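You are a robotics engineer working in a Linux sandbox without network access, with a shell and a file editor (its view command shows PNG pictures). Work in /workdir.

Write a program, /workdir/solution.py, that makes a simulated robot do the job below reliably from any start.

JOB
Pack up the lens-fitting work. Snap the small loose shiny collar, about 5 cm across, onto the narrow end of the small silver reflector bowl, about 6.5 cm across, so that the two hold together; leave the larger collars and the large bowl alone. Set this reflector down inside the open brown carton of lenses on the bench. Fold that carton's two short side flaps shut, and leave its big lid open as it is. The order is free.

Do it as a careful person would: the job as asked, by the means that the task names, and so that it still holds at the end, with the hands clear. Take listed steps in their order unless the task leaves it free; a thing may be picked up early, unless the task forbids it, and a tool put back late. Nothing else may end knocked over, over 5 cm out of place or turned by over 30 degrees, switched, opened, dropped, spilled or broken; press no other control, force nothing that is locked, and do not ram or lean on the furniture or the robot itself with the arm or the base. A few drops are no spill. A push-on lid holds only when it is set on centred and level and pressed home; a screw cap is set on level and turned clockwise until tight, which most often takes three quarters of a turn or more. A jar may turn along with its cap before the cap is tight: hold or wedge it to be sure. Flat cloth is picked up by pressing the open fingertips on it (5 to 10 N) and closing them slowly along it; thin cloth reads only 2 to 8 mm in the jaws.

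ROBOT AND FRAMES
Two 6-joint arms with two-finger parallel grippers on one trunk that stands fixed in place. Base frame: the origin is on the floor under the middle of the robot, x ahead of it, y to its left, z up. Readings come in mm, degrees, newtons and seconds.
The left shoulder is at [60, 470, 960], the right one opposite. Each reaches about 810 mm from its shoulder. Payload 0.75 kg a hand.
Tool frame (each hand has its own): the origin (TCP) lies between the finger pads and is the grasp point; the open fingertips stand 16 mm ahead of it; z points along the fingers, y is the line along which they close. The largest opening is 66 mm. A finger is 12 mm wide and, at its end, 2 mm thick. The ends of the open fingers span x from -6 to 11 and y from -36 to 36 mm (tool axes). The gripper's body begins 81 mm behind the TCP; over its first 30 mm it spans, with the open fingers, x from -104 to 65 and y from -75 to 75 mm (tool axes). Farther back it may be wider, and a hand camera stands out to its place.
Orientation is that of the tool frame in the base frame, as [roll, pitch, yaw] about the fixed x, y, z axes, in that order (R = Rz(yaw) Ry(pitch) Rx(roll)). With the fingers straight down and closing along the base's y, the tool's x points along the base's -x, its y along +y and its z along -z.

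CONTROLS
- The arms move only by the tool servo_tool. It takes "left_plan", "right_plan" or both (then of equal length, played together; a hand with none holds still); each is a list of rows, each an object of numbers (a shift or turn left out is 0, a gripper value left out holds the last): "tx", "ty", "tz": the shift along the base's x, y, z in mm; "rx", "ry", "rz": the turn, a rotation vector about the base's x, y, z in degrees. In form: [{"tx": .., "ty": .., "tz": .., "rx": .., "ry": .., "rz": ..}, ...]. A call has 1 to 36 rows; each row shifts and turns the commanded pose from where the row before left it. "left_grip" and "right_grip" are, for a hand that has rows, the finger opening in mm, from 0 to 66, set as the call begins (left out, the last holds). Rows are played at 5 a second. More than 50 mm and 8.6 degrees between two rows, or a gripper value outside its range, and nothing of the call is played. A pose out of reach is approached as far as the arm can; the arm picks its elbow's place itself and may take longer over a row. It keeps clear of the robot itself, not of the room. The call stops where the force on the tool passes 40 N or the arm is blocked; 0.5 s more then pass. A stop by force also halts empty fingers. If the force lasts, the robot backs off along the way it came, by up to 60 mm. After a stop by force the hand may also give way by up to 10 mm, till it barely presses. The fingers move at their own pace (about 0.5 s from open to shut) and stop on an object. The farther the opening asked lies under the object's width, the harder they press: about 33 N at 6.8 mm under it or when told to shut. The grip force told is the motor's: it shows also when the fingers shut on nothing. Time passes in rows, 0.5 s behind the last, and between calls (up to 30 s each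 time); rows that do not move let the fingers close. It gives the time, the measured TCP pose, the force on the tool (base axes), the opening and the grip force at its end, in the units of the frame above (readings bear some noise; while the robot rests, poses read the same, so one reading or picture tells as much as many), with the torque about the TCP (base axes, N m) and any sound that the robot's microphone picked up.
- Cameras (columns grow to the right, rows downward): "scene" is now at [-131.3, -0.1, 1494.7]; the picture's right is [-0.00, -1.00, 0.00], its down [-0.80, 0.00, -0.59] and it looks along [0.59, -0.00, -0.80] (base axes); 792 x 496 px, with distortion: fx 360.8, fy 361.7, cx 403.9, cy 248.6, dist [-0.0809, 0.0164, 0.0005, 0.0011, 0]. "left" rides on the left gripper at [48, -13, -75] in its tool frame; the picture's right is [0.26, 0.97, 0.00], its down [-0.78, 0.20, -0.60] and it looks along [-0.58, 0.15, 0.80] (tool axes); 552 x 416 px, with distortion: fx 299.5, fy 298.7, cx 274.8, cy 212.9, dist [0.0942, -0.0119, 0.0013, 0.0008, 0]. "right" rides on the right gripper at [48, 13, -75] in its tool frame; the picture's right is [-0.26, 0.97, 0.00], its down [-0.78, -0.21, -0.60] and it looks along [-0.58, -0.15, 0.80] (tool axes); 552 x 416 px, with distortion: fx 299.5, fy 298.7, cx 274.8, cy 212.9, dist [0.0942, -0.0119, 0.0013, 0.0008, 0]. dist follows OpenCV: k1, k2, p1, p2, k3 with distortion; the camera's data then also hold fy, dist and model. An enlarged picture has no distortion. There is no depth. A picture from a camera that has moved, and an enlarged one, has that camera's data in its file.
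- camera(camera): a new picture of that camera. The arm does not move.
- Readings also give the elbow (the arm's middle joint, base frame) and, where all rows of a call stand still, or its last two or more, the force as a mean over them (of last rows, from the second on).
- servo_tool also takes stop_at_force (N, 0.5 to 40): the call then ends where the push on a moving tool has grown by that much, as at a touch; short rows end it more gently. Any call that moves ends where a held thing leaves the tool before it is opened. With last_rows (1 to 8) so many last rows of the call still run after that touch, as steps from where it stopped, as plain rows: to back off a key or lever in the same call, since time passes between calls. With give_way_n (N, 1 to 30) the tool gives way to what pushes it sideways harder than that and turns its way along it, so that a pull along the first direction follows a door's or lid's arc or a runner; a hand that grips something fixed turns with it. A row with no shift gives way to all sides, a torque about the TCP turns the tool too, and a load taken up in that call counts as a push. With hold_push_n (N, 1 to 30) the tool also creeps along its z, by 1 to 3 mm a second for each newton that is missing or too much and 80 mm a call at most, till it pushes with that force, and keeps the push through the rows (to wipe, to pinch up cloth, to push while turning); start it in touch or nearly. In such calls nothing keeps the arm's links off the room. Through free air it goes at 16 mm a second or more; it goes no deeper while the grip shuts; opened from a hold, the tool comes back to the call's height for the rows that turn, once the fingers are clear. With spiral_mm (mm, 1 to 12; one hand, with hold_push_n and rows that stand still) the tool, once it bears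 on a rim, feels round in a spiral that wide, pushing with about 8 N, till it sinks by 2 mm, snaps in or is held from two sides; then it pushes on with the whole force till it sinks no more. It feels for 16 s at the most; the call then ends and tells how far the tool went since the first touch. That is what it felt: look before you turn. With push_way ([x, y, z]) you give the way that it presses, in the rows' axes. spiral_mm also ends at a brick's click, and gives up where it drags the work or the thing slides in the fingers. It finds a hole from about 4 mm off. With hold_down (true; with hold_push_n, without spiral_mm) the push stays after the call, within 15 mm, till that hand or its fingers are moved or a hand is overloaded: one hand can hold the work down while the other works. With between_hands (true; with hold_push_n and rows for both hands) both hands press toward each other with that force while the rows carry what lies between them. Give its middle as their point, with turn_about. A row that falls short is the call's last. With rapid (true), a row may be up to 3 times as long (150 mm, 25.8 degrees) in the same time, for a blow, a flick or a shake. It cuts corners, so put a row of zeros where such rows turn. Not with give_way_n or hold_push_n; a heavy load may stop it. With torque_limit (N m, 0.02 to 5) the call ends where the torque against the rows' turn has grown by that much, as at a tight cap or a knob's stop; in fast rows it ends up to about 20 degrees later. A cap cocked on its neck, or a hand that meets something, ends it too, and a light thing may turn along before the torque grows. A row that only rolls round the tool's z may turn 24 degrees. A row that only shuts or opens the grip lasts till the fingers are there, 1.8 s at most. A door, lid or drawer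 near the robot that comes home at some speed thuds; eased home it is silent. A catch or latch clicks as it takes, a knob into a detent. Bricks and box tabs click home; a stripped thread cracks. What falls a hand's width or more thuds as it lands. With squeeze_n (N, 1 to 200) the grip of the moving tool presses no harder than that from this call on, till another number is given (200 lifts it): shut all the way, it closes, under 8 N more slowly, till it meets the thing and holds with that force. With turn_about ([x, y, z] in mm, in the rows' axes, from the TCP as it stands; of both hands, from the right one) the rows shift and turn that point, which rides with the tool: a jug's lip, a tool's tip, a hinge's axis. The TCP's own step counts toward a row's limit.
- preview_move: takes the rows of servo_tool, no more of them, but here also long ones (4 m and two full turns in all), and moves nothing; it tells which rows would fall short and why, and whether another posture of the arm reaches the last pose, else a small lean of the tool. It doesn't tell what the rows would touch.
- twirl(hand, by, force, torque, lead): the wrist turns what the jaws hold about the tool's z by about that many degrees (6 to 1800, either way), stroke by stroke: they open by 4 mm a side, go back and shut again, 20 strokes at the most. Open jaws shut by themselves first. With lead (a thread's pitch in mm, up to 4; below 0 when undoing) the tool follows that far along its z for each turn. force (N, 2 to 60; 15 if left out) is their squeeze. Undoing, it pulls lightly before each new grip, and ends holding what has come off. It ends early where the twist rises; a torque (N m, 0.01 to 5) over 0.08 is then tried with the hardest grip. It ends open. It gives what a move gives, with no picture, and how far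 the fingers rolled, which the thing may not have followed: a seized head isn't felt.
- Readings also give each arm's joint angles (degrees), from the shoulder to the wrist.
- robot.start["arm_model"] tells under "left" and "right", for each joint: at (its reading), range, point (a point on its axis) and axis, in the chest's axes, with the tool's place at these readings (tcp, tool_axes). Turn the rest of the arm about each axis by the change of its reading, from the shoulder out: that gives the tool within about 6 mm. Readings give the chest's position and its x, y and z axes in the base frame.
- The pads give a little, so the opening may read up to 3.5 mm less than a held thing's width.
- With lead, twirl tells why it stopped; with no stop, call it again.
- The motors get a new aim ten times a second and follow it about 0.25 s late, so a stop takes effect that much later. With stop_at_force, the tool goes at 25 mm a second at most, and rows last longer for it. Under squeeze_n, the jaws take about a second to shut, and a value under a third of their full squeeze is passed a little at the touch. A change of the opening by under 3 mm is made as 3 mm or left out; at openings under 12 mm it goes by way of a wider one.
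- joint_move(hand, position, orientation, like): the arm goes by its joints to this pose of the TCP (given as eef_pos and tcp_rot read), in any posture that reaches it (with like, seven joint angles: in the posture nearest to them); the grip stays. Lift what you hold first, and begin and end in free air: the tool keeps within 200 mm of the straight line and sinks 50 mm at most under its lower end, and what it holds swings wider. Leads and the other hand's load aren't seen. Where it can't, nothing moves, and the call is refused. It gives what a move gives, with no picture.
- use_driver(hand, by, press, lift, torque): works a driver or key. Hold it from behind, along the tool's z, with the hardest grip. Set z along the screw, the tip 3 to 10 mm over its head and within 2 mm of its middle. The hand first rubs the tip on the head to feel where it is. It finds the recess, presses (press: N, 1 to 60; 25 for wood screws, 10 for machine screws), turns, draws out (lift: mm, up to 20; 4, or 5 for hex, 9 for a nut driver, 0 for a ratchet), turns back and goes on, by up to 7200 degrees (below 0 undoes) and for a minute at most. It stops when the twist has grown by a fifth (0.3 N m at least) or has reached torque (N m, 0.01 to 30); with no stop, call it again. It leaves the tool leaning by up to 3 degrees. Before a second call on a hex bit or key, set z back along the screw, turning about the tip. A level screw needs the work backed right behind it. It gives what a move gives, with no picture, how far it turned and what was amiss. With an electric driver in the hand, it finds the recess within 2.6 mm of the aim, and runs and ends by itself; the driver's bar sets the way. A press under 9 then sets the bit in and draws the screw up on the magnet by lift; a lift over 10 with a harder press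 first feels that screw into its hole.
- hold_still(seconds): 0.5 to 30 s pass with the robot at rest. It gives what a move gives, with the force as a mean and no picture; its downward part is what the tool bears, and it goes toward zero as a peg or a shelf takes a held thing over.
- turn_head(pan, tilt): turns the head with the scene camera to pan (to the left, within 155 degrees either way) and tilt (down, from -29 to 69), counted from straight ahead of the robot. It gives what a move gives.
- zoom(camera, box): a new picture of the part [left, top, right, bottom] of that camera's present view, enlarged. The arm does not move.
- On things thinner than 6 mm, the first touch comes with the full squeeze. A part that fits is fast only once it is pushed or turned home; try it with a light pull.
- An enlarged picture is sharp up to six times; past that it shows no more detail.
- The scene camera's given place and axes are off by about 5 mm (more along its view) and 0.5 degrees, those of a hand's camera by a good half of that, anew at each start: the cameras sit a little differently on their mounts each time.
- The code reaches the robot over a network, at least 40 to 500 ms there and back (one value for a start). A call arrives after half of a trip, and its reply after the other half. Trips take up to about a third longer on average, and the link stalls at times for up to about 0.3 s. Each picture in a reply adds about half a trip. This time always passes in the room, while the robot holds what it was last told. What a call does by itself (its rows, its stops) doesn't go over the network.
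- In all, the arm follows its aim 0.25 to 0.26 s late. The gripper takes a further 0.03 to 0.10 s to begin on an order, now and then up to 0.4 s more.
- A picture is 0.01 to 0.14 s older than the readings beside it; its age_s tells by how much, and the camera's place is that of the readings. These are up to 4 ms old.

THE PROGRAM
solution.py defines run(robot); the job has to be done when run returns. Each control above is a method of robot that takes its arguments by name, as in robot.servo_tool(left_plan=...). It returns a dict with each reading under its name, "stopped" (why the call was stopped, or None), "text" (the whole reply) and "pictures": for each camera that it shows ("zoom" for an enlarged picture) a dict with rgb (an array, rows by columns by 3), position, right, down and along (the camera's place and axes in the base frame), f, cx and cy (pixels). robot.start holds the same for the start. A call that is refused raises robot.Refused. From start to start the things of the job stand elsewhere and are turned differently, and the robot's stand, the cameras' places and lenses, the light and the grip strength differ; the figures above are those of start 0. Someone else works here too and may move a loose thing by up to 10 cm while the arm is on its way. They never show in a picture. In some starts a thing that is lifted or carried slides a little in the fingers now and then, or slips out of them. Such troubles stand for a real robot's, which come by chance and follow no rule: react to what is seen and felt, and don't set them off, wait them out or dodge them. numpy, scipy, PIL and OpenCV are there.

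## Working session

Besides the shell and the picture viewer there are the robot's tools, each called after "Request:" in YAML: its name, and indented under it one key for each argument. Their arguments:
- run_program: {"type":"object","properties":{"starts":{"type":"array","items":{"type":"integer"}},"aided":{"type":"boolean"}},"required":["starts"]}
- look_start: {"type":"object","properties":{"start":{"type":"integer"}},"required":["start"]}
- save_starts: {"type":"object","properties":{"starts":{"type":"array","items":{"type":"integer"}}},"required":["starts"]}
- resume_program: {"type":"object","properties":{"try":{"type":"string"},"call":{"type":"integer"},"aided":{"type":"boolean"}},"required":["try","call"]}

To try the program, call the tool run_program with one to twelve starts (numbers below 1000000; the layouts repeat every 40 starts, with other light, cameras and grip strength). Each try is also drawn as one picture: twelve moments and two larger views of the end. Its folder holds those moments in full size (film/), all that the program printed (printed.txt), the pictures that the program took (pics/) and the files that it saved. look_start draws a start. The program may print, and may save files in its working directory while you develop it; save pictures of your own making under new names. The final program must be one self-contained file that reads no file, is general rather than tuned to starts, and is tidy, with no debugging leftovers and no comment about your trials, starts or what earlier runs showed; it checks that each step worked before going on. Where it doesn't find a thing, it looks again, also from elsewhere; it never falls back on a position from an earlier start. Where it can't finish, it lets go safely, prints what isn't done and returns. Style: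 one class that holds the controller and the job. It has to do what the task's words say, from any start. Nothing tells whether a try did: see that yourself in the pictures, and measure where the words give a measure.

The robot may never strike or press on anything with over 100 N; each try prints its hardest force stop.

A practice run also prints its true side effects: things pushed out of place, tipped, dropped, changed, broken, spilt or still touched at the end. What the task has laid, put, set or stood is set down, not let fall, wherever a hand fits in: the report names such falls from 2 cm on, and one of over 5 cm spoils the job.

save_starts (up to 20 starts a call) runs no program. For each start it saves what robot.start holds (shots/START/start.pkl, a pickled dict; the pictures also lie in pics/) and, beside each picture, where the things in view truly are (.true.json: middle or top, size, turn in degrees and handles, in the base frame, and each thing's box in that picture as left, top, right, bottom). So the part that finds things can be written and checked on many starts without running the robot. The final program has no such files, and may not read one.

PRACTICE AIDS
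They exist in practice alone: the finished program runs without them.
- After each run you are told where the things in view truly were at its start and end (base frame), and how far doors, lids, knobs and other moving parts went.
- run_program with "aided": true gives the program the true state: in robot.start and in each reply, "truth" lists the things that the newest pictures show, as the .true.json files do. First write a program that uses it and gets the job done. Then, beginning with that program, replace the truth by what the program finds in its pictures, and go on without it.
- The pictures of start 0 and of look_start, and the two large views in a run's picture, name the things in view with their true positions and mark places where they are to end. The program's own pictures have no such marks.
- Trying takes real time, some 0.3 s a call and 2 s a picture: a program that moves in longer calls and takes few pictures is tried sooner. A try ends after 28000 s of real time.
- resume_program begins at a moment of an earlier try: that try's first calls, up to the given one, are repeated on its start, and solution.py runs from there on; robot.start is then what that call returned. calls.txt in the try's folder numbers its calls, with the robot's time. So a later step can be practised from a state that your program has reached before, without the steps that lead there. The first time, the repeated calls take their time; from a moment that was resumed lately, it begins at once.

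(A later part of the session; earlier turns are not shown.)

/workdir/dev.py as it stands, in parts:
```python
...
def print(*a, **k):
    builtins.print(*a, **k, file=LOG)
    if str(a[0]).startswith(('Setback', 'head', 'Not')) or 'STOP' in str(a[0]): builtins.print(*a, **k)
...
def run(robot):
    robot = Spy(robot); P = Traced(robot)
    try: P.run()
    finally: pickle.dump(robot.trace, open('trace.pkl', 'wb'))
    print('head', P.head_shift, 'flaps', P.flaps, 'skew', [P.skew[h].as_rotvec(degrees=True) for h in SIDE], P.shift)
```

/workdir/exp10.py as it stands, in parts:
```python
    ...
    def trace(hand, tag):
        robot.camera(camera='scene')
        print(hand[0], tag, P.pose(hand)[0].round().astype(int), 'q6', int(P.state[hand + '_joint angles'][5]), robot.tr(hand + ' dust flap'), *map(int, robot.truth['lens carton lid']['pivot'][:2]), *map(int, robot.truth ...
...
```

```bash
cd /workdir && cat > lag3.py <<'EOF'
import pickle,sys,numpy as np
from scipy.spatial.transform import Rotation as Rot
np.set_printoptions(precision=2,suppress=True,linewidth=200,formatter={'float':lambda x:'%5.2f'%x})
A=[0,1,3,4,5,6]
def jac(m,q):
    R=np.eye(3);t=np.zeros(3);ax=[];pt=[]
    for j in A:
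        a=R@np.array(m['axis'][j]);p=R@np.array(m['point'][j])+t
        ax.append(a);pt.append(p)
        Q=Rot.from_rotvec(a*np.radians(q[j]-m['at'][j])).as_matrix();R=Q@R;t=Q@(t-p)+p
    tcp=R@np.array(m['tcp'])+t
    return np.array([np.r_[np.cross(a,tcp-p)*np.pi/180,a] for a,p in zip(ax,pt)]).T,tcp
def load(run):
    M=pickle.load(open('shots/%d/start.pkl'%(int(run.split('start')[1])%40),'rb'))['arm_model']
    T=pickle.load(open('runs/%s/trace.pkl'%run,'rb'));rd=lambda r,h:(np.array(r[h+'_eef_pos'],float),Rot.from_euler('xyz',r[h+'_tcp_rot'],degrees=True))
    cmd={h:rd(T[0][2],h) for h in M};prev={h:np.array(T[0][2][h+'_joint angles']) for h in M};out=[];sync={h:False for h in M}
    for n,kw,r,txt,goal in T[1:]:
        h='left' if 'left_plan' in kw else 'right';p,R=cmd[h]
        for x in kw[h+'_plan']:
            p=p+[x.get(k,0) for k in('tx','ty','tz')];R=Rot.from_rotvec([x.get(k,0) for k in('rx','ry','rz')],degrees=True)*R
        if txt: p,R=rd(r,h);sync[h]=True
        cmd[h]=p,R;q=np.array(r[h+'_joint angles']);J,tcp=jac(M[h],q);P,Q=rd(r,h)
        e=np.r_[p-P,(R*Q.inv()).as_rotvec(degrees=True)];w=np.r_[np.array(r[h+'_contact_force'])/1000*180/np.pi,r[h+'_torque']]
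        out.append(dict(n=n,h=h,q=q[A],dq=(q-prev[h])[A],lag=np.linalg.solve(J,e),tau=-J.T@w,free=goal is not None,sync=sync[h],e=e,pos=P,rows=len(kw[h+'_plan'])));prev[h]=q
    return M,out
if __name__=='__main__':
    M,D=load(sys.argv[1])
    print([np.round(M['left']['point'][j]) for j in A],[M['left']['axis'][j] for j in A],M['left']['at'],M['left']['tcp'])
    for d in D:
        if int(sys.argv[2])<=d['n']<=int(sys.argv[3]): print(d['n'],'dq',d['dq'][:4],'lag',d['lag'],'tau',d['tau'][:4],'' if d['free'] else '*')
EOF
python3 lag3.py 020_start33 101 146
```

```text
[array([60.00, 470.00, -48.00]), array([60.00, 470.00,  0.00]), array([146.00, 312.00, 248.00]), array([240.00, 140.00, 286.00]), array([286.00, 54.00, 305.00]), array([286.00, 55.00, 200.00])] [[0.0, 0.0, -1.0], [0.8785, 0.4778, 0.0], [0.8785, 0.4778, 0.0], [-0.469, 0.8623, -0.1909], [0.8785, 0.4777, -0.0003], [0.0063, -0.0109, 0.9999]] [61.46, 24.7, 0.0, 54.29, 0.02, 101.73, 61.32] [285.3, 55.8, 105.2]
101 dq [ 0.60 67.00 -32.80  1.00] lag [ 0.40  0.58 -0.10 -0.43 -0.48  0.09] tau [ 0.16 -0.77 -4.26  0.07] 
102 dq [ 0.20  0.00 -1.10  0.00] lag [ 0.49 -1.39  0.16 -0.84 -0.49  0.60] tau [ 0.06 -4.15 -3.37 -0.07] 
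103 dq [ 0.20 -1.00  0.00 -0.50] lag [ 0.45 -1.65  0.71 -0.78 -0.47  0.77] tau [ 0.44 -0.59  3.42  0.09] 
104 dq [ 0.10  0.70  1.30 -0.20] lag [ 0.30  0.83  0.59 -0.50 -0.77  0.67] tau [ 0.68  2.86  2.93  0.15] 
105 dq [ 0.00  0.70  0.00  0.10] lag [ 0.15  0.71  0.02 -0.39 -0.89  0.50] tau [-0.39 -1.23 -5.18 -0.01] 
107 dq [ 0.00 -1.10 -1.30  0.10] lag [ 0.15 -1.83  0.32 -0.52 -0.37  0.55] tau [-0.54 -3.82 -2.09 -0.10] 
108 dq [20.90  3.70 -8.30 -1.00] lag [ 0.33  0.76 -0.40 -0.14 -0.00  0.36] tau [ 0.75 -2.60 -6.51  0.28] 
109 dq [ 0.10  2.90  1.40  0.70] lag [ 0.26  0.98  0.12  0.17 -0.35  0.09] tau [ 0.49  2.58  1.97  0.26] 
111 dq [ 0.10  1.40  1.70 -0.20] lag [ 0.36  0.78  0.55 -0.11 -0.89  0.22] tau [ 0.81  3.18  2.77  0.20] 
113 dq [ 0.30  1.20  0.70 -0.30] lag [ 0.33  0.87  0.38 -0.26 -0.82  0.57] tau [ 0.18  3.38  2.98 -0.01] 
114 dq [ 0.00  0.00  0.10 -0.30] lag [ 0.23 -1.06  0.03 -0.10 -0.32  0.09] tau [-0.09 -0.00  3.48 -0.03] 
115 dq [ 0.00  0.00  0.00  0.20] lag [ 0.14 -1.31 -0.22 -0.12 -0.23  0.32] tau [-0.18 -3.53 -2.08  0.03] 
116 dq [ 0.00 -0.10 -0.20  0.00] lag [ 0.10 -1.32 -0.32 -0.19  0.01  0.52] tau [-0.43 -1.09  2.71 -0.23] 
117 dq [-0.10  0.60  1.30 -0.10] lag [ 0.11  1.31 -0.70 -0.25  0.08  0.56] tau [-0.23  2.12  0.74 -0.14] 
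118 dq [ 0.00  1.00 -0.80  0.10] lag [ 0.09  1.12 -0.95 -0.27  0.04  0.55] tau [-0.36 -1.28 -5.86 -0.20] 
119 dq [ 0.00  0.10 -0.70 -0.20] lag [ 0.12 -0.81 -0.48 -0.21 -0.26  0.36] tau [ 0.19 -2.00 -0.49  0.02] 
120 dq [ 0.00 -0.20 -0.10  0.00] lag [ 0.13 -0.65 -0.49 -0.23 -0.02  0.38] tau [-0.20 -0.56 -1.15 -0.12] *
121 dq [ 0.00 -0.80 -1.20  0.00] lag [ 0.11 -1.80 -0.21 -0.19 -0.22  0.34] tau [-0.14 -4.30 -2.74 -0.15] 
123 dq [ 0.00 -3.10 -2.10  0.00] lag [ 0.10 -1.61 -0.41 -0.12 -0.09  0.19] tau [-0.17 -3.99 -2.19 -0.21] 
124 dq [-19.20 -5.30  8.90  1.30] lag [ 0.06 -1.20  0.13 -0.27 -0.25  0.18] tau [-0.30  0.85  5.72  0.02] 
125 dq [ 0.00  0.10  0.10 -0.70] lag [ 0.05  0.55  0.64 -0.47 -0.64  0.49] tau [-0.42  1.05 -0.48 -0.31] 
126 dq [-0.10  0.40  0.40  0.00] lag [ 0.05  0.70  0.55 -0.72 -0.61  0.75] tau [-0.32  1.64  0.53 -0.13] 
128 dq [-0.10  1.00  0.80  0.00] lag [ 0.05  0.89  0.46 -0.74 -0.65  0.67] tau [-0.27  2.32  2.39 -0.11] 
131 dq [ 0.00  0.60  0.20  0.00] lag [ 0.07  1.09  0.24 -0.70 -0.69  0.58] tau [-0.18  3.05  2.72 -0.10] 
134 dq [-1.00  0.80 -0.60  0.00] lag [ 0.08  1.12 -0.87 -0.73 -0.18  0.40] tau [ 0.27 -1.90 -5.82  0.01] 
137 dq [-0.70  0.70 -2.00  0.00] lag [ 0.04  0.92 -0.48 -0.82 -0.20  0.49] tau [-0.15 -1.09 -5.46 -0.13] 
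139 dq [ 0.00  0.30  0.00  0.00] lag [ 0.07  0.96 -0.41 -0.73 -0.50  0.48] tau [-0.74  0.14 -3.08 -0.34] *
140 dq [ 0.00  0.10 -0.20  0.00] lag [ 0.13  1.20 -0.26 -0.77 -0.78  0.56] tau [-0.10  0.14 -4.72 -0.03] *
141 dq [ 0.00  0.10  0.00  0.00] lag [ 0.18  1.37  0.00 -0.82 -1.13  0.64] tau [-0.34  3.18 -1.59 -0.15] *
142 dq [ 0.00  0.00  0.00  0.00] lag [ 0.21  1.53  0.32 -0.75 -1.25  0.64] tau [ 0.20  6.24  2.35 -0.03] *
143 dq [ 0.00  0.00  0.20  0.00] lag [ 0.27  1.57  0.64 -0.74 -1.39  0.71] tau [-0.28  8.93  5.30 -0.13] *
144 dq [ 0.00  0.00  0.10  0.00] lag [ 0.27  1.11  0.50 -0.74 -0.79  0.70] tau [ 0.14  6.84  5.72  0.12] *
145 dq [ 0.00 -0.10  0.00 -0.20] lag [ 0.24  1.14  0.50 -0.63 -0.77  0.72] tau [ 0.37  0.39  0.65  0.01] *
146 dq [ 0.00 -3.10 -1.70 -0.10] lag [ 0.20 -1.81  0.13 -0.45 -0.38  0.56] tau [ 0.14 -4.21 -2.68  0.15] 
```

```bash
cd /workdir; ls; wc -l vis.py job.py dev.py; cat vis.py
```

```text
armfit.py
base.py
big.py
camerr.py
contents.py
core.py
dev.py
exp1.py
exp10.py
exp2.py
exp3.py
exp4.py
exp5.py
exp6.py
exp7.py
exp8.py
exp9.py
feas.py
geo.py
geo2.py
good1.py
job.py
lag.py
lag2.py
lag3.py
mont.py
pics
runs
shots
show.py
solution.py
start0
t1.py
t2.py
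t3.py
t4.py
t5.py
tab.py
tips.py
tips2.py
tr.py
tv.py
v
vis.py
vis_old.py
  236 vis.py
  628 job.py
   62 dev.py
  926 total
import numpy as np
from scipy.ndimage import gaussian_filter, map_coordinates, maximum_filter
from scipy.spatial.transform import Rotation as Rot

UP = np.array([0.0, 0.0, 1.0])
LEVEL = Rot.identity()

# Round parts, measured from their foot. A ring is (radius, height, offset of a rolled edge's outline, +1 where it gets
# brighter outward and 0 where that depends on what it mirrors). The body's discs (radius, height) hide what is behind.
BOWL = dict(name='bowl',
            rings=[(23.1, 24.1, -1.55, 1), (23.1, 24.1, 1.3, 0), (34.8, 1.7, 0, -1), (32.7, 2.0, 0, 1)],
            body=[(32, 6), (30.5, 12), (28, 18), (25.5, 24)])
COLLAR = dict(name='collar',
              rings=[(25.85, 13.2, -0.72, 1), (25.85, 13.2, 0.68, 0), (7.8, 27.5, 0, 1), (9.0, 27.5, 0, 0),
                     (26.7, 0, 0, 0)],
              body=[(26.7, 0), (26.7, 6), (26.7, 13), (16.5, 17), (14, 22), (11.5, 27)])
SEAT = 25.5
REFLECTOR = dict(name='reflector',
                 rings=[(r, z + SEAT, *rest) for r, z, *rest in COLLAR['rings']] + BOWL['rings'][2:],
                 body=BOWL['body'] + [(r, z + SEAT) for r, z in COLLAR['body']])
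CLIP_RADIUS, CLIP_WIDTH, CLIP_TOP = 28.3, 6.0, 32.5
FINGER_OUTLINE = np.array([(10.4, 37.6, 6), (8.5, 33, 16), (-1.6, 33, 16), (-5.6, 34, 6)])
BENCH, RIM, HALF_DEPTH, HINGE, FLAP = 760.0, 881.5, 83.0, 150.0, 88.0
FLAP_OPEN = 195.0


def unit(vectors):
    return vectors / np.linalg.norm(vectors, axis=-1, keepdims=True)


def yawed(degrees):
    return Rot.from_euler('z', degrees, degrees=True)


def project(pic, points):
    rays = points - pic['position']
    depth = rays @ pic['along']
    return pic['cx'] + pic['f'] * (rays @ pic['right']) / depth, pic['cy'] + pic['f'] * (rays @ pic['down']) / depth


def sample(pic, image, points):
    col, row = project(pic, points)
    return map_coordinates(image, [row, col], order=1, cval=np.nan)


def grey(pic):
    return pic['rgb'].mean(2)


def brownness(pic):
    rgb = pic['rgb'] + 6.0
    return 200 * np.clip((rgb[..., 0] - rgb[..., 2]) / (rgb[..., 0] + rgb[..., 2]), 0.05, 0.3)


def blurred(pic, image, point, mm):
    return gaussian_filter(image, max(0.6, mm * pic['f'] / np.linalg.norm(point - pic['position'])))


def discs(shape, foot, rot):
    return [(foot + rot.apply([0, 0, z]), r) for r, z in shape['body']]


def in_sight(points, eye, cover):
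    clear = np.ones(len(points), bool)
    for centre, radius in cover:
        share = (centre[2] - points[:, 2]) / (eye[2] - points[:, 2])
        clear &= (share < 0) | (np.linalg.norm(points + share[:, None] * (eye - points) - centre, axis=1) > radius)
    return clear


def ring_edges(shape, foot, rot, eye, cover=(), spacing=2.5):
    """Visible edge points of a round part, their outward normals, and each one's sign and ring number."""
    local_eye = rot.inv().apply(eye - foot)
    edges = []
    for number, (radius, height, offset, sign) in enumerate(shape['rings']):
        angle = np.linspace(0, 2 * np.pi, int(2 * np.pi * max(radius, 15) / spacing), endpoint=False)
        radial = np.c_[np.cos(angle), np.sin(angle), 0 * angle]
        points = radius * radial + height * UP
        normals = unit(np.cross(np.cross(UP, radial), local_eye - points))
        points += offset * normals
        seen = in_sight(points, local_eye, [(z * UP, r) for r, z in shape['body'] if z > height + 2])
        points = foot + rot.apply(points)
        seen &= in_sight(points, eye, cover)
        edges.append((points[seen], rot.apply(normals)[seen], np.full(seen.sum(), sign), np.full(seen.sum(), number)))
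    return [np.concatenate(part) for part in zip(*edges)]


def line_edges(lines, foot, rot, eye, spacing):
    """Edge points along straight lines that have the brighter side on their left, as the eye sees them."""
    edges = []
    for number, (start, end) in enumerate(lines):
        start, end = foot + rot.apply(start), foot + rot.apply(end)
        points = np.linspace(start, end, int(np.linalg.norm(end - start) / spacing) + 4)[1:-1]
        edges.append((points, unit(np.cross(eye - points, end - start)), np.ones(len(points)), np.full(len(points), number)))
    return [np.concatenate(part) for part in zip(*edges)]


def flap_lines(side, angle):
    """The three free edges of a side flap, anticlockwise round it as seen from above."""
    reach = FLAP * np.array([0, -side * np.cos(np.radians(angle)), np.sin(np.radians(angle))])
    corners = np.array([(78, side * HINGE, 0), (66, side * HINGE, 0) + reach,
                        (-66, side * HINGE, 0) + reach, (-74, side * HINGE, 0)])
    corners = corners if reach[1] > 0 else corners[::-1]
    return list(zip(corners, corners[1:]))


def carton_lines(flaps):
    """Where the carton's brown ends, about the middle of its rim, with the brown on each line's left."""
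    lid = np.array([-55, 0, -71])
    far_right, far_left, near_left, near_right = (
        np.array([u * HALF_DEPTH, v * (HINGE + 1), 0]) for u, v in ((1, -1), (1, 1), (-1, 1), (-1, -1)))
    lines = [(far_right, far_left), (near_left, near_left + lid), (near_right + lid, near_right),
             (near_right * [1, 0.4, 1], near_left * [1, 0.4, 1])]
    for side, rim in ((1, (far_left, near_left)), (-1, (near_right, far_right))):
        lines += flap_lines(side, flaps[side]) if flaps[side] > 90 else [rim]
    return lines


def contrast(pic, image, edges, shifts, width, limit):
    """How well the edges that have a sign match the picture when moved by each of the shifts."""
    points, normals, signs, numbers = edges
    scores = []
    for number in np.unique(numbers[signs != 0]):
        own = numbers == number
        at, step = points[own] + shifts[:, None], width * signs[own, None] * normals[own]
        rise = sample(pic, image, at + step) - sample(pic, image, at - step)
        scores.append(np.nan_to_num(np.clip(rise / limit, -1, 1)).mean(1))
    return np.mean(scores, 0) + np.min(scores, 0) if scores else np.zeros(len(shifts))


def refine(pic, image, edges_at, foot, rot, freedom, windows, clear):
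    """Fit a pose to the picture's edges, and tell the share of the model's edges that are there.

    freedom is the doubt in x, y, z (mm) and about them (degrees); a step of clear in the image is a full edge.
    Mirroring parts show many false edges, so many poses at once settle on their nearest ones and the best wins."""
    weight = 1 / np.r_[freedom[:3], np.radians(freedom[3:])] ** 2
    moved, match = np.zeros(6), 0.0
    for window in windows:
        points, normals, signs, _ = edges_at(foot, rot)
        offsets, index = np.linspace(-window, window, 61), np.arange(len(points))
        profile = np.stack([sample(pic, blurred(pic, layer, foot, window / 20), points[:, None] + offsets[:, None] * normals[:, None])
                            for layer in np.moveaxis(np.atleast_3d(image), 2, 0)])
        shown = np.isfinite(profile[0]).all(1).sum()
        if shown < 15:
            return foot, rot, 0.0
        rise = np.nan_to_num(np.roll(profile, -2, 2) - np.roll(profile, 2, 2))
        rise = np.where(signs[:, None] == 0, np.sqrt((rise ** 2).mean(0)), signs[:, None] * rise.mean(0))
        peaks = np.where(rise == maximum_filter(rise, (1, 5)), np.clip(rise / clear, 0, 1), 0)
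        peaks[:, [0, 1, 2, -3, -2, -1]] = 0
        rows = np.c_[normals, np.cross(points - foot, normals)]
        scatter = np.linalg.inv(rows.T @ rows / len(rows) / (window / 5) ** 2 + np.diag(weight))
        changes = np.random.default_rng(0).multivariate_normal(np.zeros(6), scatter, 150)
        for spread in window / np.array([6, 10, 14]):
            pull = peaks[:, None] * np.exp(-((offsets[:, None] - offsets) / spread) ** 2 / 2)
            target, fit = offsets[pull.argmax(2)], pull.max(2)
            for _ in range(3):
                slot = np.clip(np.rint((changes @ rows.T / window + 1) * 30), 0, 60).astype(int)
                trust = fit[index, slot] / spread ** 2 / 5
                changes = np.linalg.solve((rows.T * trust[:, None]) @ rows + np.diag(weight),
                                          ((trust * target[index, slot]) @ rows - weight * moved)[..., None])[..., 0]
        matches = fit[index, slot].sum(1) / max(shown, 0.6 * len(points))
        best = np.argmax(matches - 0.01 * (moved + changes) ** 2 @ weight)
        moved, match = moved + changes[best], matches[best]
        foot, rot = foot + changes[best, :3], Rot.from_rotvec(changes[best, 3:]) * rot
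    return foot, rot, match


def grid(*axes):
    return np.stack(np.meshgrid(*axes, indexing='ij'), -1)


def candidates(pic, shape, centre, span, heights=(0,), rot=LEVEL, cover=(), count=3):
    """The likeliest places of a round part within the span (x, y) of the centre."""
    shifts = grid(np.arange(-span[0], span[0] + 1, 1.5), np.arange(-span[1], span[1] + 1, 1.5), heights)
    edges = ring_edges(shape, centre, rot, pic['position'], cover, 6)
    image = np.log(blurred(pic, grey(pic), centre, 0.8) + 10)
    score = contrast(pic, image, edges, shifts.reshape(-1, 3), 1.4, 0.3).reshape(shifts.shape[:3])
    peaks = score == maximum_filter(score, (15, 15, 9))
    return centre + shifts[peaks][np.argsort(-score[peaks])[:count]]


def fit_part(pic, shape, foot, rot, freedom, cover=()):
    return refine(pic, np.log(pic['rgb'] + 20.0), lambda f, r: ring_edges(shape, f, r, pic['position'], cover),
                  foot, rot, freedom, (5, 4, 3), 0.08)


def clip_evidence(pic, foot, rot):
    """For each heading from 0 to 179 degrees, how well the upright edges of the bowl's two clips fit it."""
    angle = np.radians(np.arange(360))
    heights = np.linspace(CLIP_TOP - 9, CLIP_TOP - 0.5, 14)
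    wall = np.c_[CLIP_RADIUS * np.cos(angle), CLIP_RADIUS * np.sin(angle), 0 * angle] + heights[:, None, None] * UP
    wall = foot + rot.apply(wall.reshape(-1, 3)).reshape(wall.shape)
    across = unit(np.cross(pic['position'] - wall, rot.apply(UP)))
    image = np.log(blurred(pic, grey(pic), foot, 0.2) + 15)
    strips = np.array([sample(pic, image, wall + offset * across) for offset in np.linspace(-1, 1, 7)])
    rise = np.nan_to_num(strips[2:] - strips[:-2])
    side = np.abs(np.clip(rise, -0.1, 0.1).mean(1)).max(0)
    half = round(np.degrees(CLIP_WIDTH / 2 / CLIP_RADIUS))
    score = gaussian_filter(np.sqrt(np.roll(side, half) * np.roll(side, -half)), 2, mode='wrap')
    return score[:180] + score[180:]


def fit_carton(pic, flaps, guess=None):
    """The middle of the carton's rim, its turn, and how well it matches."""
    image, lines, eye = brownness(pic), carton_lines(flaps), pic['position']
    if guess is None:
        centre = eye + pic['along'] * (RIM - eye[2]) / pic['along'][2]
        shifts = grid(np.arange(-300, 301, 10), np.arange(-400, 401, 10), [0]).reshape(-1, 3)
        soft, best = blurred(pic, image, centre, 5), -np.inf
        for yaw in range(-40, 41, 4):
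            score = contrast(pic, soft, line_edges(lines, centre, yawed(yaw), eye, 30), shifts, 10, 25)
            if score.max() > best:
                best, guess = score.max(), (centre + shifts[score.argmax()], yawed(yaw))
    return refine(pic, image, lambda f, r: line_edges(lines, f, r, eye, 6), *guess,
                  (50, 50, 0.01, 0.01, 0.01, 20), (40, 25), 8)


def flap_angle(pic, carton, side):
    angles = np.r_[0:20:2, 20:205:5]
    image = np.log(blurred(pic, grey(pic), carton[0], 1.0) + 10)
    scores = []
    for angle in angles:
        points, normals = line_edges(flap_lines(side, angle), *carton, pic['position'], 4)[:2]
        rise = np.max([np.abs(sample(pic, image, points + (k + 2) * normals) - sample(pic, image, points + (k - 2) * normals))
                       for k in (-2, 0, 2)], 0)
        scores.append(np.nan_to_num(np.minimum(rise, 0.15)).mean())
    return float(angles[np.argmax(scores)])


def mount_error(pic, pos, rot):
    """How far the open fingertips seem to lie from their place, in the picture of their hand's camera."""
    outlines = (FINGER_OUTLINE[::-1], FINGER_OUTLINE * [1, -1, 1])
    lines = [line for outline in outlines for line in zip(outline, outline[1:])]
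    seen, _, match = refine(pic, np.minimum(grey(pic), 90), lambda f, r: line_edges(lines, f, r, pic['position'], 1),
                            pos, rot, (4, 4, 4, 0.01, 0.01, 0.01), (12, 7, 4), 6)
    return seen - pos, match
```

```bash
cd /workdir; sed -n 1,420p job.py
```

```text
SHOULDER = {'left': np.array([60.0, 470.0, 960.0]), 'right': np.array([60.0, -470.0, 960.0])}
SIDE = {'left': 1, 'right': -1}
UPPER_ARM, FOREARM, WRIST_TO_TCP = 306.0, 300.0, 200.0
JOINT_PLAY = np.radians([1.9, 0.6])     # what friction swallows when shoulder or elbow reverse
FINGERTIP = np.array([3.0, 0.0, 16.0])  # tool frame
PAD = np.array([3.0, 0.0, 9.0])
OPEN = 66.0
LEANS = range(0, 46, 5)
FLAP_SHUT = 6.0
SPOILED_STEPS = 10
GRIP = {'bowl': (23.0, 10), 'collar': (10.0, 35), 'reflector': (SEAT + 8, 25)}  # pad height, squeeze
HAND_SHAPE = np.vstack(
    [[(x * half, y * (31 + thick), z) for x in (-1, 0, 1) for y in (-1, 1)]
     for z, half, thick in zip(np.linspace(16, -44, 7), np.linspace(7, 27, 7), np.linspace(3, 27, 7))]
    + [grid([-34, 0, 34], [-75, -50, 0, 50, 75], [-81, -111]).reshape(-1, 3)]
    + [[(x, y, z) for x, z in ((54, -62), (65, -73), (-92, -97), (-104, -125)) for y in (-23, 23)]])


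def tool(heading, lean=0.0):
    """Fingers down, leaning toward the heading, with the hand's camera on the underside."""
    return Rot.from_euler('ZY', [heading, 180 - lean], degrees=True)


def heading_of(rot):
    across = rot.apply([0, 1, 0])
    return np.degrees(np.arctan2(-across[0], across[1]))


def bearing(hand, point):
    return np.degrees(np.arctan2(*(point - SHOULDER[hand])[1::-1]))


def off_line(heading, line):
    return (heading - line + 90) % 180 - 90


def posture(hand, pos, rot):
    """The upper arm's lift and the elbow's bend, the elbow's place and the wrist's, for a pose of the tool."""
    wrist = pos - rot.apply([0, 0, WRIST_TO_TCP])
    reach = wrist - SHOULDER[hand]
    span = min(np.linalg.norm(reach), UPPER_ARM + FOREARM - 1)
    lift = (np.arctan2(reach[2], np.hypot(*reach[:2]))
            + np.arccos((UPPER_ARM ** 2 + span ** 2 - FOREARM ** 2) / (2 * UPPER_ARM * span)))
    bend = -np.arccos((span ** 2 - UPPER_ARM ** 2 - FOREARM ** 2) / (2 * UPPER_ARM * FOREARM))
    elbow = SHOULDER[hand] + UPPER_ARM * (unit(reach * [1, 1, 0]) * np.cos(lift) + UP * np.sin(lift))
    return np.array([lift, bend]), elbow, wrist


def comfort(hand, pos, rot):
    """Positive where the arm is neither stretched nor cramped and its wrist is well bent."""
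    _, elbow, wrist = posture(hand, pos, rot)
    span = np.linalg.norm(wrist - SHOULDER[hand])
    wrist_bend = np.degrees(np.arccos(unit(wrist - elbow) @ rot.apply(UP)))
    twist = abs((heading_of(rot) - bearing(hand, wrist) + 180) % 360 - 180)
    return min(575 - span, span - 240, 2 * (wrist_bend - 22), 2 * (135 - twist))


class Setback(Exception):
    """A step did not work out."""


class Packer:
    """Fits the collar to the bowl with the left hand. The carton's opening is beyond that hand's reach,
    so it stands the reflector on the shut left flap, and the right hand takes it from there."""

    def __init__(self, robot):
        self.robot = robot
        self.state = robot.start
        self.slack = {hand: np.zeros(2) for hand in SIDE}
        self.skew = {hand: LEVEL for hand in SIDE}        # true orientation = skew * reading
        self.shift = {hand: np.zeros(3) for hand in SIDE}  # true position = reading + shift
        self.lens = {hand: self.mounted(hand, robot.start['pictures'][hand]) for hand in SIDE}
        self.calibrated = set()
        self.head_shift = np.zeros(3)
        self.carton = None
        self.flaps = {1: FLAP_OPEN, -1: FLAP_OPEN}
        self.places = {}
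        self.held = {}
        self.clips, self.clip_votes = 0.0, np.zeros(180)
        self.bench_view = None
        self.registered = self.snapped = self.stowed = False

    # ---- moving

    def reading(self, hand):
        return (np.array(self.state[hand + '_eef_pos'], float),
                Rot.from_euler('xyz', self.state[hand + '_tcp_rot'], degrees=True))

    def pose(self, hand):
        pos, rot = self.reading(hand)
        return pos + self.shift[hand], self.skew[hand] * rot

    def play(self, hand, shift, turn=(0, 0, 0), pace=30.0, rest=1, **options):
        count = min(int(max(np.linalg.norm(shift) / pace, np.linalg.norm(turn) / 7)) + 1, 36 - rest)
        row = dict(zip(('tx', 'ty', 'tz', 'rx', 'ry', 'rz'), (np.r_[shift, turn] / count).tolist()))
        self.state = self.robot.servo_tool(**{hand + '_plan': [row] * count + [{'tx': 0.0}] * rest}, **options)
        self.snapped |= 'snap' in str(self.state.get('heard'))
        if hand in self.held and self.state[hand + '_opening'] < 35:
            raise Setback('the %s slipped out of the %s hand' % (self.held.pop(hand)[0]['name'], hand))

    def step(self, hand, pos, rot, pace=30.0):
        """One straight move, with the play of the joints that have to reverse added to it."""
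        pos, rot = pos - self.shift[hand], self.skew[hand].inv() * rot
        here, now = self.reading(hand)
        goal, elbow, wrist = posture(hand, pos, rot)
        need = goal - posture(hand, here, now)[0]
        extra = (np.sign(need) * JOINT_PLAY / 2 - self.slack[hand]) * np.minimum(np.abs(need) / np.radians(0.15), 1)
        axis = unit(np.cross(wrist - SHOULDER[hand], UP))
        shift = pos - here + np.cross(axis, extra[0] * (pos - SHOULDER[hand]) + extra[1] * (pos - elbow))
        self.play(hand, shift, (Rot.from_rotvec(axis * extra.sum()) * rot * now.inv()).as_rotvec(degrees=True), pace)
        missed = goal - posture(hand, *self.reading(hand))[0]
        self.slack[hand] = np.clip(self.slack[hand] + extra + missed, -JOINT_PLAY / 2, JOINT_PLAY / 2)
        if self.state['stopped']:
            self.slack[hand][:] = 0

    def move(self, hand, pos, rot, within=2.5, pace=30.0):
        for _ in range(5):
            self.step(hand, pos, rot, pace)
            here, now = self.pose(hand)
            miss = max(np.linalg.norm(here - pos), 2 * np.degrees((now * rot.inv()).magnitude()))
            if miss < within:
                return
        if miss > within + 12:
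            raise Setback('the %s hand could not get to where it was sent' % hand)

    def rise(self, hand, height, pace=15.0):
        here, now = self.pose(hand)
        if here[2] < height - 5:
            self.move(hand, np.r_[here[:2], height], now, 10, pace)

    def travel(self, hand, pos, rot, height, within=2.5):
        """Up to the height, or higher if the carton is in the way, across, and down to the pose."""
        here, now = self.pose(hand)
        turn = (heading_of(rot) - heading_of(now) + 180) % 360 - 180
        spin = heading_of(rot) - heading_of(now)
        middle = yawed(spin / 2 - turn / 2) * Rot.from_rotvec((rot * now.inv()).as_rotvec() / 2) * now
        height = max(height, pos[2])
        legs = [(np.r_[here[:2] + share * (pos - here)[:2], 0], between)
                for share, between in ((0, now), (0.25, now), (0.5, middle), (0.75, rot), (1, rot))]
        while self.carton and height < 980 and min(
                self.clearance(at + height * UP, between, hand) for at, between in legs[1:-1]) < 25:
            height += 20
        self.rise(hand, height)
        if abs(spin) > 120:
            self.step(hand, legs[2][0] + max(height, self.pose(hand)[0][2]) * UP, middle)
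        if height > pos[2] + 8:
            self.move(hand, np.r_[pos[:2], height], rot, 8)
        self.move(hand, pos, rot, within, 20)

    def touch_down(self, hand, depth, patience=3):
        """Lower the hand till it no longer follows, which friction cannot fake as it does a force."""
        start = here = self.pose(hand)[0]
        idle = 0
        while start[2] - here[2] < depth:
            before = here
            self.play(hand, np.r_[0.5 * (start - before)[:2], -3], pace=1.6, rest=0)
            here = self.pose(hand)[0]
            self.note('td', before[2] - here[2])
            idle = idle + 1 if before[2] - here[2] < 0.8 else 0
            if idle >= patience + (4 if start[2] - here[2] < 3 else 0) or self.state['stopped']:
                return True
        return False

    def fingers(self, hand, opening, squeeze=200):
        self.play(hand, np.zeros(3), rest=6, squeeze_n=squeeze, **{hand + '_grip': float(opening)})
        return self.state[hand + '_opening']

    def release(self, hand, opening=OPEN):
        self.held.pop(hand, None)
        self.fingers(hand, opening)

    def park(self, hand):
        place = np.array([240, 420.0 * SIDE[hand], 1080])
        if np.linalg.norm(self.pose(hand)[0] - place) > 50:
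            self.rise(hand, 980, 25)
            self.travel(hand, place, tool(0), 0, 25)

    def at(self, u, v, z):
        """A point given along the carton's depth and length."""
        return self.carton[0] * [1, 1, 0] + self.carton[1].apply([u, v, z])

    def clearance(self, pos, rot, hand=None):
        """The least distance of the hand, and of what it holds, from the carton."""
        points = HAND_SHAPE
        if hand in self.held:
            _, foot, lie = self.held[hand]
            points = np.vstack([points, foot + lie.apply(grid([-25, 25], [-25, 25], [0]).reshape(-1, 3))])
        u, v, z = self.carton[1].inv().apply(pos + rot.apply(points) - self.carton[0]).T
        inside = np.min([HALF_DEPTH - 2 - np.abs(u), HINGE - FLAP - v, HINGE - 2 + v], 0)
        outside = np.max([u - HALF_DEPTH, -u - HALF_DEPTH + 0.8 * np.minimum(z, 0), np.abs(v) - HINGE], 0)
        aside = np.maximum(inside, outside)
        return np.where(aside > 0, np.hypot(aside, np.maximum(z, 0)), z).min()

    def plan_grip(self, hand, shape, foot, leans=LEANS, line=None, spread=45):
        """The best heading and lean for the hand at a part, within the spread of a line; None if none will do."""
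        best, choice = -np.inf, None
        others = [place for name, place in self.places.items() if name != shape['name']]
        for lean in leans:
            for heading in bearing(hand, foot) + np.arange(-120, 121, 4):
                rot = tool(heading, lean)
                pos = self.grip_point(shape, foot, rot)
                off = 0 if line is None else abs(off_line(heading, line))
                low = pos + rot.apply(HAND_SHAPE)
                low = low[low[:, 2] < BENCH + 45]
                poses = (pos, self.hover_point(shape, foot, rot, 45))
                room = min([min(self.clearance(at, rot) - 15, comfort(hand, at, rot)) for at in poses]
                           + [np.linalg.norm((low - place)[:, :2], axis=1).min(initial=200) - 40 for place in others])
                score = min(room, 15) - lean - 0.2 * off - 0.05 * abs(heading - bearing(hand, foot))
                if room > 0 and off <= spread and score > best:
                    best, choice = score, (heading, lean)
        return choice

    @staticmethod
    def grip_point(shape, foot, rot):
        return foot + GRIP[shape['name']][0] * UP - rot.apply(PAD)

    def hover_point(self, shape, foot, rot, back):
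        return self.grip_point(shape, foot, rot) - rot.apply([0, 0, back])

    # ---- seeing

    def mounted(self, hand, pic):
        """A hand camera's data in its tool's frame."""
        pos, rot = self.reading(hand)
        axes = {key: rot.inv().apply(pic[key]) for key in ('right', 'down', 'along')}
        return dict(pic, position=rot.inv().apply(pic['position'] - pos), **axes)

    def camera(self, name):
        """A camera's data, corrected by all that has been learnt about its place."""
        if name == 'scene':
            return dict(self.head, position=self.head['position'] + self.head_shift)
        lens, (pos, rot) = self.lens[name], self.pose(name)
        axes = {key: rot.apply(lens[key]) for key in ('right', 'down', 'along')}
        return dict(lens, position=pos + rot.apply(lens['position']), **axes)

    def picture(self, name, centre, radius):
        """An undistorted picture of what lies within the radius of a point."""
        camera = self.camera(name)
        size = np.array(camera['rgb'].shape[1::-1])
        half = size * np.clip(radius * camera['f'] / abs((centre - camera['position']) @ camera['along']) / size[1], 0.04, 0.5)
        middle = np.clip(project(camera, centre), half, size - half)
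        zoom = self.robot.zoom(camera=name, box=[int(edge) for edge in (*(middle - half), *(middle + half))])['pictures']['zoom']
        return dict(camera, **{key: zoom[key] for key in ('rgb', 'f', 'cx', 'cy')})

    def turn_head(self, pan, tilt):
        self.state = self.robot.turn_head(pan=pan, tilt=tilt)
        self.head = self.robot.camera(camera='scene')['pictures']['scene']

    def find_carton(self):
        """Locate the carton and read its flaps, with both hands parked."""
        for aim in (None, (8, 50), (-15, 45), (30, 45), (8, 35)):
            if aim is not None:
                self.turn_head(*aim)
                rough = fit_carton(self.picture('scene', self.head['position'] + self.head['along'], 10), self.flaps)[:2]
            elif self.carton is not None:
                rough = self.carton
            else:
                continue
            pic = self.picture('scene', rough[0] - 20 * UP, 190)
            rough = fit_carton(pic, self.flaps, rough)[:2]
            flaps = {side: flap_angle(pic, rough, side) for side in (1, -1)}
            middle, rot, match = fit_carton(pic, flaps, rough)
            self.note('carton', middle, rot, flaps, match)
            if match > 0.6:
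                self.carton, self.flaps = (middle, rot), flaps
                return
        raise Setback('the carton was not found')

    def spot(self, camera, shape, centre, span):
        """A standing part's place within the span (x, y) of the centre, or None."""
        freedom = (5, 5, 0.01, 0.01, 0.01, 0.01) if camera == 'scene' else (10, 10, 10, 4, 4, 0.01)
        pic = self.picture(camera, centre, max(span) + 30)
        rough = [fit_part(pic, shape, foot, LEVEL, freedom) for foot in candidates(pic, shape, centre, span, count=5)]
        for foot, _, match in sorted(rough, key=lambda fit: -fit[2])[:2]:
            close = self.picture(camera, foot + 15 * UP, 50)
            foot, lie, match = fit_part(close, shape, foot, LEVEL, freedom)
            self.note('spot', camera, shape, close, foot, lie, match)
            if match > 0.42:
                if shape is BOWL:
                    self.clip_votes[:] = 0
                    self.see_clips(close, foot, lie)
                self.places[shape['name']] = np.r_[foot[:2], centre[2]]
                return self.places[shape['name']]
        return None

    def see_clips(self, pic, foot, lie):
        self.clip_votes += clip_evidence(pic, foot, lie)
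        self.clips = float(np.argmax(self.clip_votes))
        self.note('clips', self.clips)

    def survey(self, shape):
        """Find a part on the bench: with the head, and failing that with the left hand's camera."""
        self.bench_view = self.picture('scene', self.at(60, 380, BENCH), 220)
        for u, v in ((60, 360), (200, 100), (60, 640)):
            foot = self.spot('scene', shape, self.at(u, v, BENCH), (220, 220))
            if foot is not None:
                return foot
        for u, v in ((130, 250), (0, 280), (130, 450)):
            middle = self.at(u, v, BENCH)
            rot = tool(bearing('left', middle), 25)
            self.travel('left', middle - rot.apply([-60, 0, 200]), rot, 0, 20)
            foot = self.spot('left', shape, middle, (120, 120))
            if foot is not None:
                return foot
        raise Setback('the %s was not found' % shape['name'])

    def calibrate(self, hand):
        """Correct the place of a hand's camera by its view of the open fingertips."""
        if hand not in self.calibrated and self.state[hand + '_opening'] > OPEN - 0.5:
            pos, rot = self.pose(hand)
            error, match = mount_error(self.picture(hand, pos + rot.apply(FINGERTIP), 40), pos, rot)
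            self.note('mount', rot.inv().apply(error), match)
            if match > 0.75:
                self.lens[hand]['position'] = self.lens[hand]['position'] - rot.inv().apply(error)
                self.calibrated.add(hand)

    def cover(self, hand):
        """Discs that hide the view of a hand's camera: its fingers and what they hold."""
        pos, rot = self.pose(hand)
        half = self.state[hand + '_opening'] / 2
        cover = [(pos + rot.apply([2, side * (half + radius / 2), z]), radius)
                 for side in (1, -1) for z, radius in ((14, 6), (7, 8), (0, 10), (-10, 14), (-20, 17))]
        if hand in self.held:
            shape, foot, lie = self.held[hand]
            cover += [(centre, radius + 1.5) for centre, radius in discs(shape, pos + rot.apply(foot), rot * lie)]
        return cover

    def look(self, hand, shape, foot):
        """Locate a standing part with a hand's camera. As the part's height is known and it stands level,
        this also tells how the hand truly lies."""
        self.calibrate(hand)
        pic, cover = self.picture(hand, foot + 15 * UP, 58), self.cover(hand)
        guesses = candidates(pic, shape, foot, (27, 27), (-10, 0, 10), cover=cover)
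        seen, lie, match = max((fit_part(pic, shape, guess, LEVEL, (10, 10, 15, 5, 5, 0.01), cover) for guess in guesses),
                               key=lambda fit: fit[2])
        self.note('look', hand, shape, pic, seen, lie, match)
        if match < 0.4:
            raise Setback('the %s is not where it was seen' % shape['name'])
        if shape is BOWL:
            self.see_clips(pic, seen, lie)
        pos = self.pose(hand)[0]
        seen = pos + lie.inv().apply(seen - pos)
        self.skew[hand] = lie.inv() * self.skew[hand]
        self.shift[hand] = self.shift[hand] + (foot[2] - seen[2]) * UP
        self.places[shape['name']] = np.r_[seen[:2], foot[2]]
        return self.places[shape['name']]

    def see_held(self, hand, pic=None):
        """Measure anew how a part lies in the fingers; gives its foot and its turn."""
        shape, foot, lie = self.held[hand]
        pos, rot = self.pose(hand)
        foot, lie = pos + rot.apply(foot), rot * lie
        pic = pic or self.picture(hand, foot + lie.apply([0, 0, 20]), 50)
        foot, lie, match = fit_part(pic, shape, foot, lie, (3, 3, 3, 5, 5, 0.01))
        self.note('held', hand, shape, pic, foot, lie, match)
        if match < 0.2:
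            raise Setback('the %s does not lie right in the fingers' % shape['name'])
        self.held[hand] = shape, rot.inv().apply(foot - pos), rot.inv() * lie
        return foot, lie

    # ---- handling

    def approach(self, hand, shape, foot, rot):
        """Hover over a part and locate it."""
        for _ in range(4):
            self.travel(hand, self.hover_point(shape, foot, rot, 45), rot, foot[2] + 95, 4)
            seen = self.look(hand, shape, foot)
            moved, foot = np.linalg.norm(seen - foot), seen
            if moved < 8 and np.degrees((self.pose(hand)[1] * rot.inv()).magnitude()) < 3:
                break
        return foot

    def approach_bowl(self, foot, leans, spread):
        """Hover over the bowl with the fingers clear of its clips; gives its place and the hand's turn, or None."""
        for _ in range(3):
            grip = self.plan_grip('left', BOWL, foot, leans, self.clips, spread)
            if grip is None:
                break
            foot = self.approach('left', BOWL, foot, tool(*grip))
            if abs(off_line(grip[0], self.clips)) <= spread + 8:
                return foot, tool(*grip)
        return None

    def pick(self, hand, shape, foot, rot):
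        if self.state[hand + '_opening'] < OPEN - 1:
            self.release(hand)
        foot = self.approach(hand, shape, foot, rot)
        self.move(hand, self.hover_point(shape, foot, rot, 26), rot, 2.5, 10)
        seen = self.look(hand, shape, foot)
        if np.linalg.norm(seen - foot) > 12:
            raise Setback('the %s has been moved' % shape['name'])
        self.move(hand, self.hover_point(shape, seen, rot, 15), rot, 2.5, 8)
        self.move(hand, self.grip_point(shape, seen, rot), rot, 2, 6)
        width = self.fingers(hand, 0, GRIP[shape['name']][1])
        self.note('width', width)
        if not 44 < width < 63:
            raise Setback('the fingers missed the %s' % shape['name'])
        pos, now = self.pose(hand)
        self.held[hand] = shape, now.inv().apply(seen - pos) * [1, 0, 1], now.inv()
        self.origin = self.places.pop(shape['name']), heading_of(rot)
        self.rise(hand, pos[2] + 20, 8)
        self.see_held(hand)

    def carry(self, hand, foot, heading, height, within=2.5):
        """Bring what the hand holds upright to a place, its foot passing at the height."""
        _, offset, lie = self.held[hand]
        rot = Rot.align_vectors([UP], [lie.apply(UP)])[0]
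        rot = yawed(heading - heading_of(rot)) * rot
        pos = foot - rot.apply(offset)
        self.travel(hand, pos, rot, height + pos[2] - foot[2], within)

    def set_down(self, hand, foot, heading, height, depth=25, opening=OPEN):
        shape = self.held[hand][0]
        self.carry(hand, foot + 10 * UP, heading, height)
        if not self.touch_down(hand, depth):
            raise Setback('nothing bore the %s where it was to stand' % shape['name'])
        pos, rot = self.pose(hand)
        self.places[shape['name']] = pos + rot.apply(self.held[hand][1])
```

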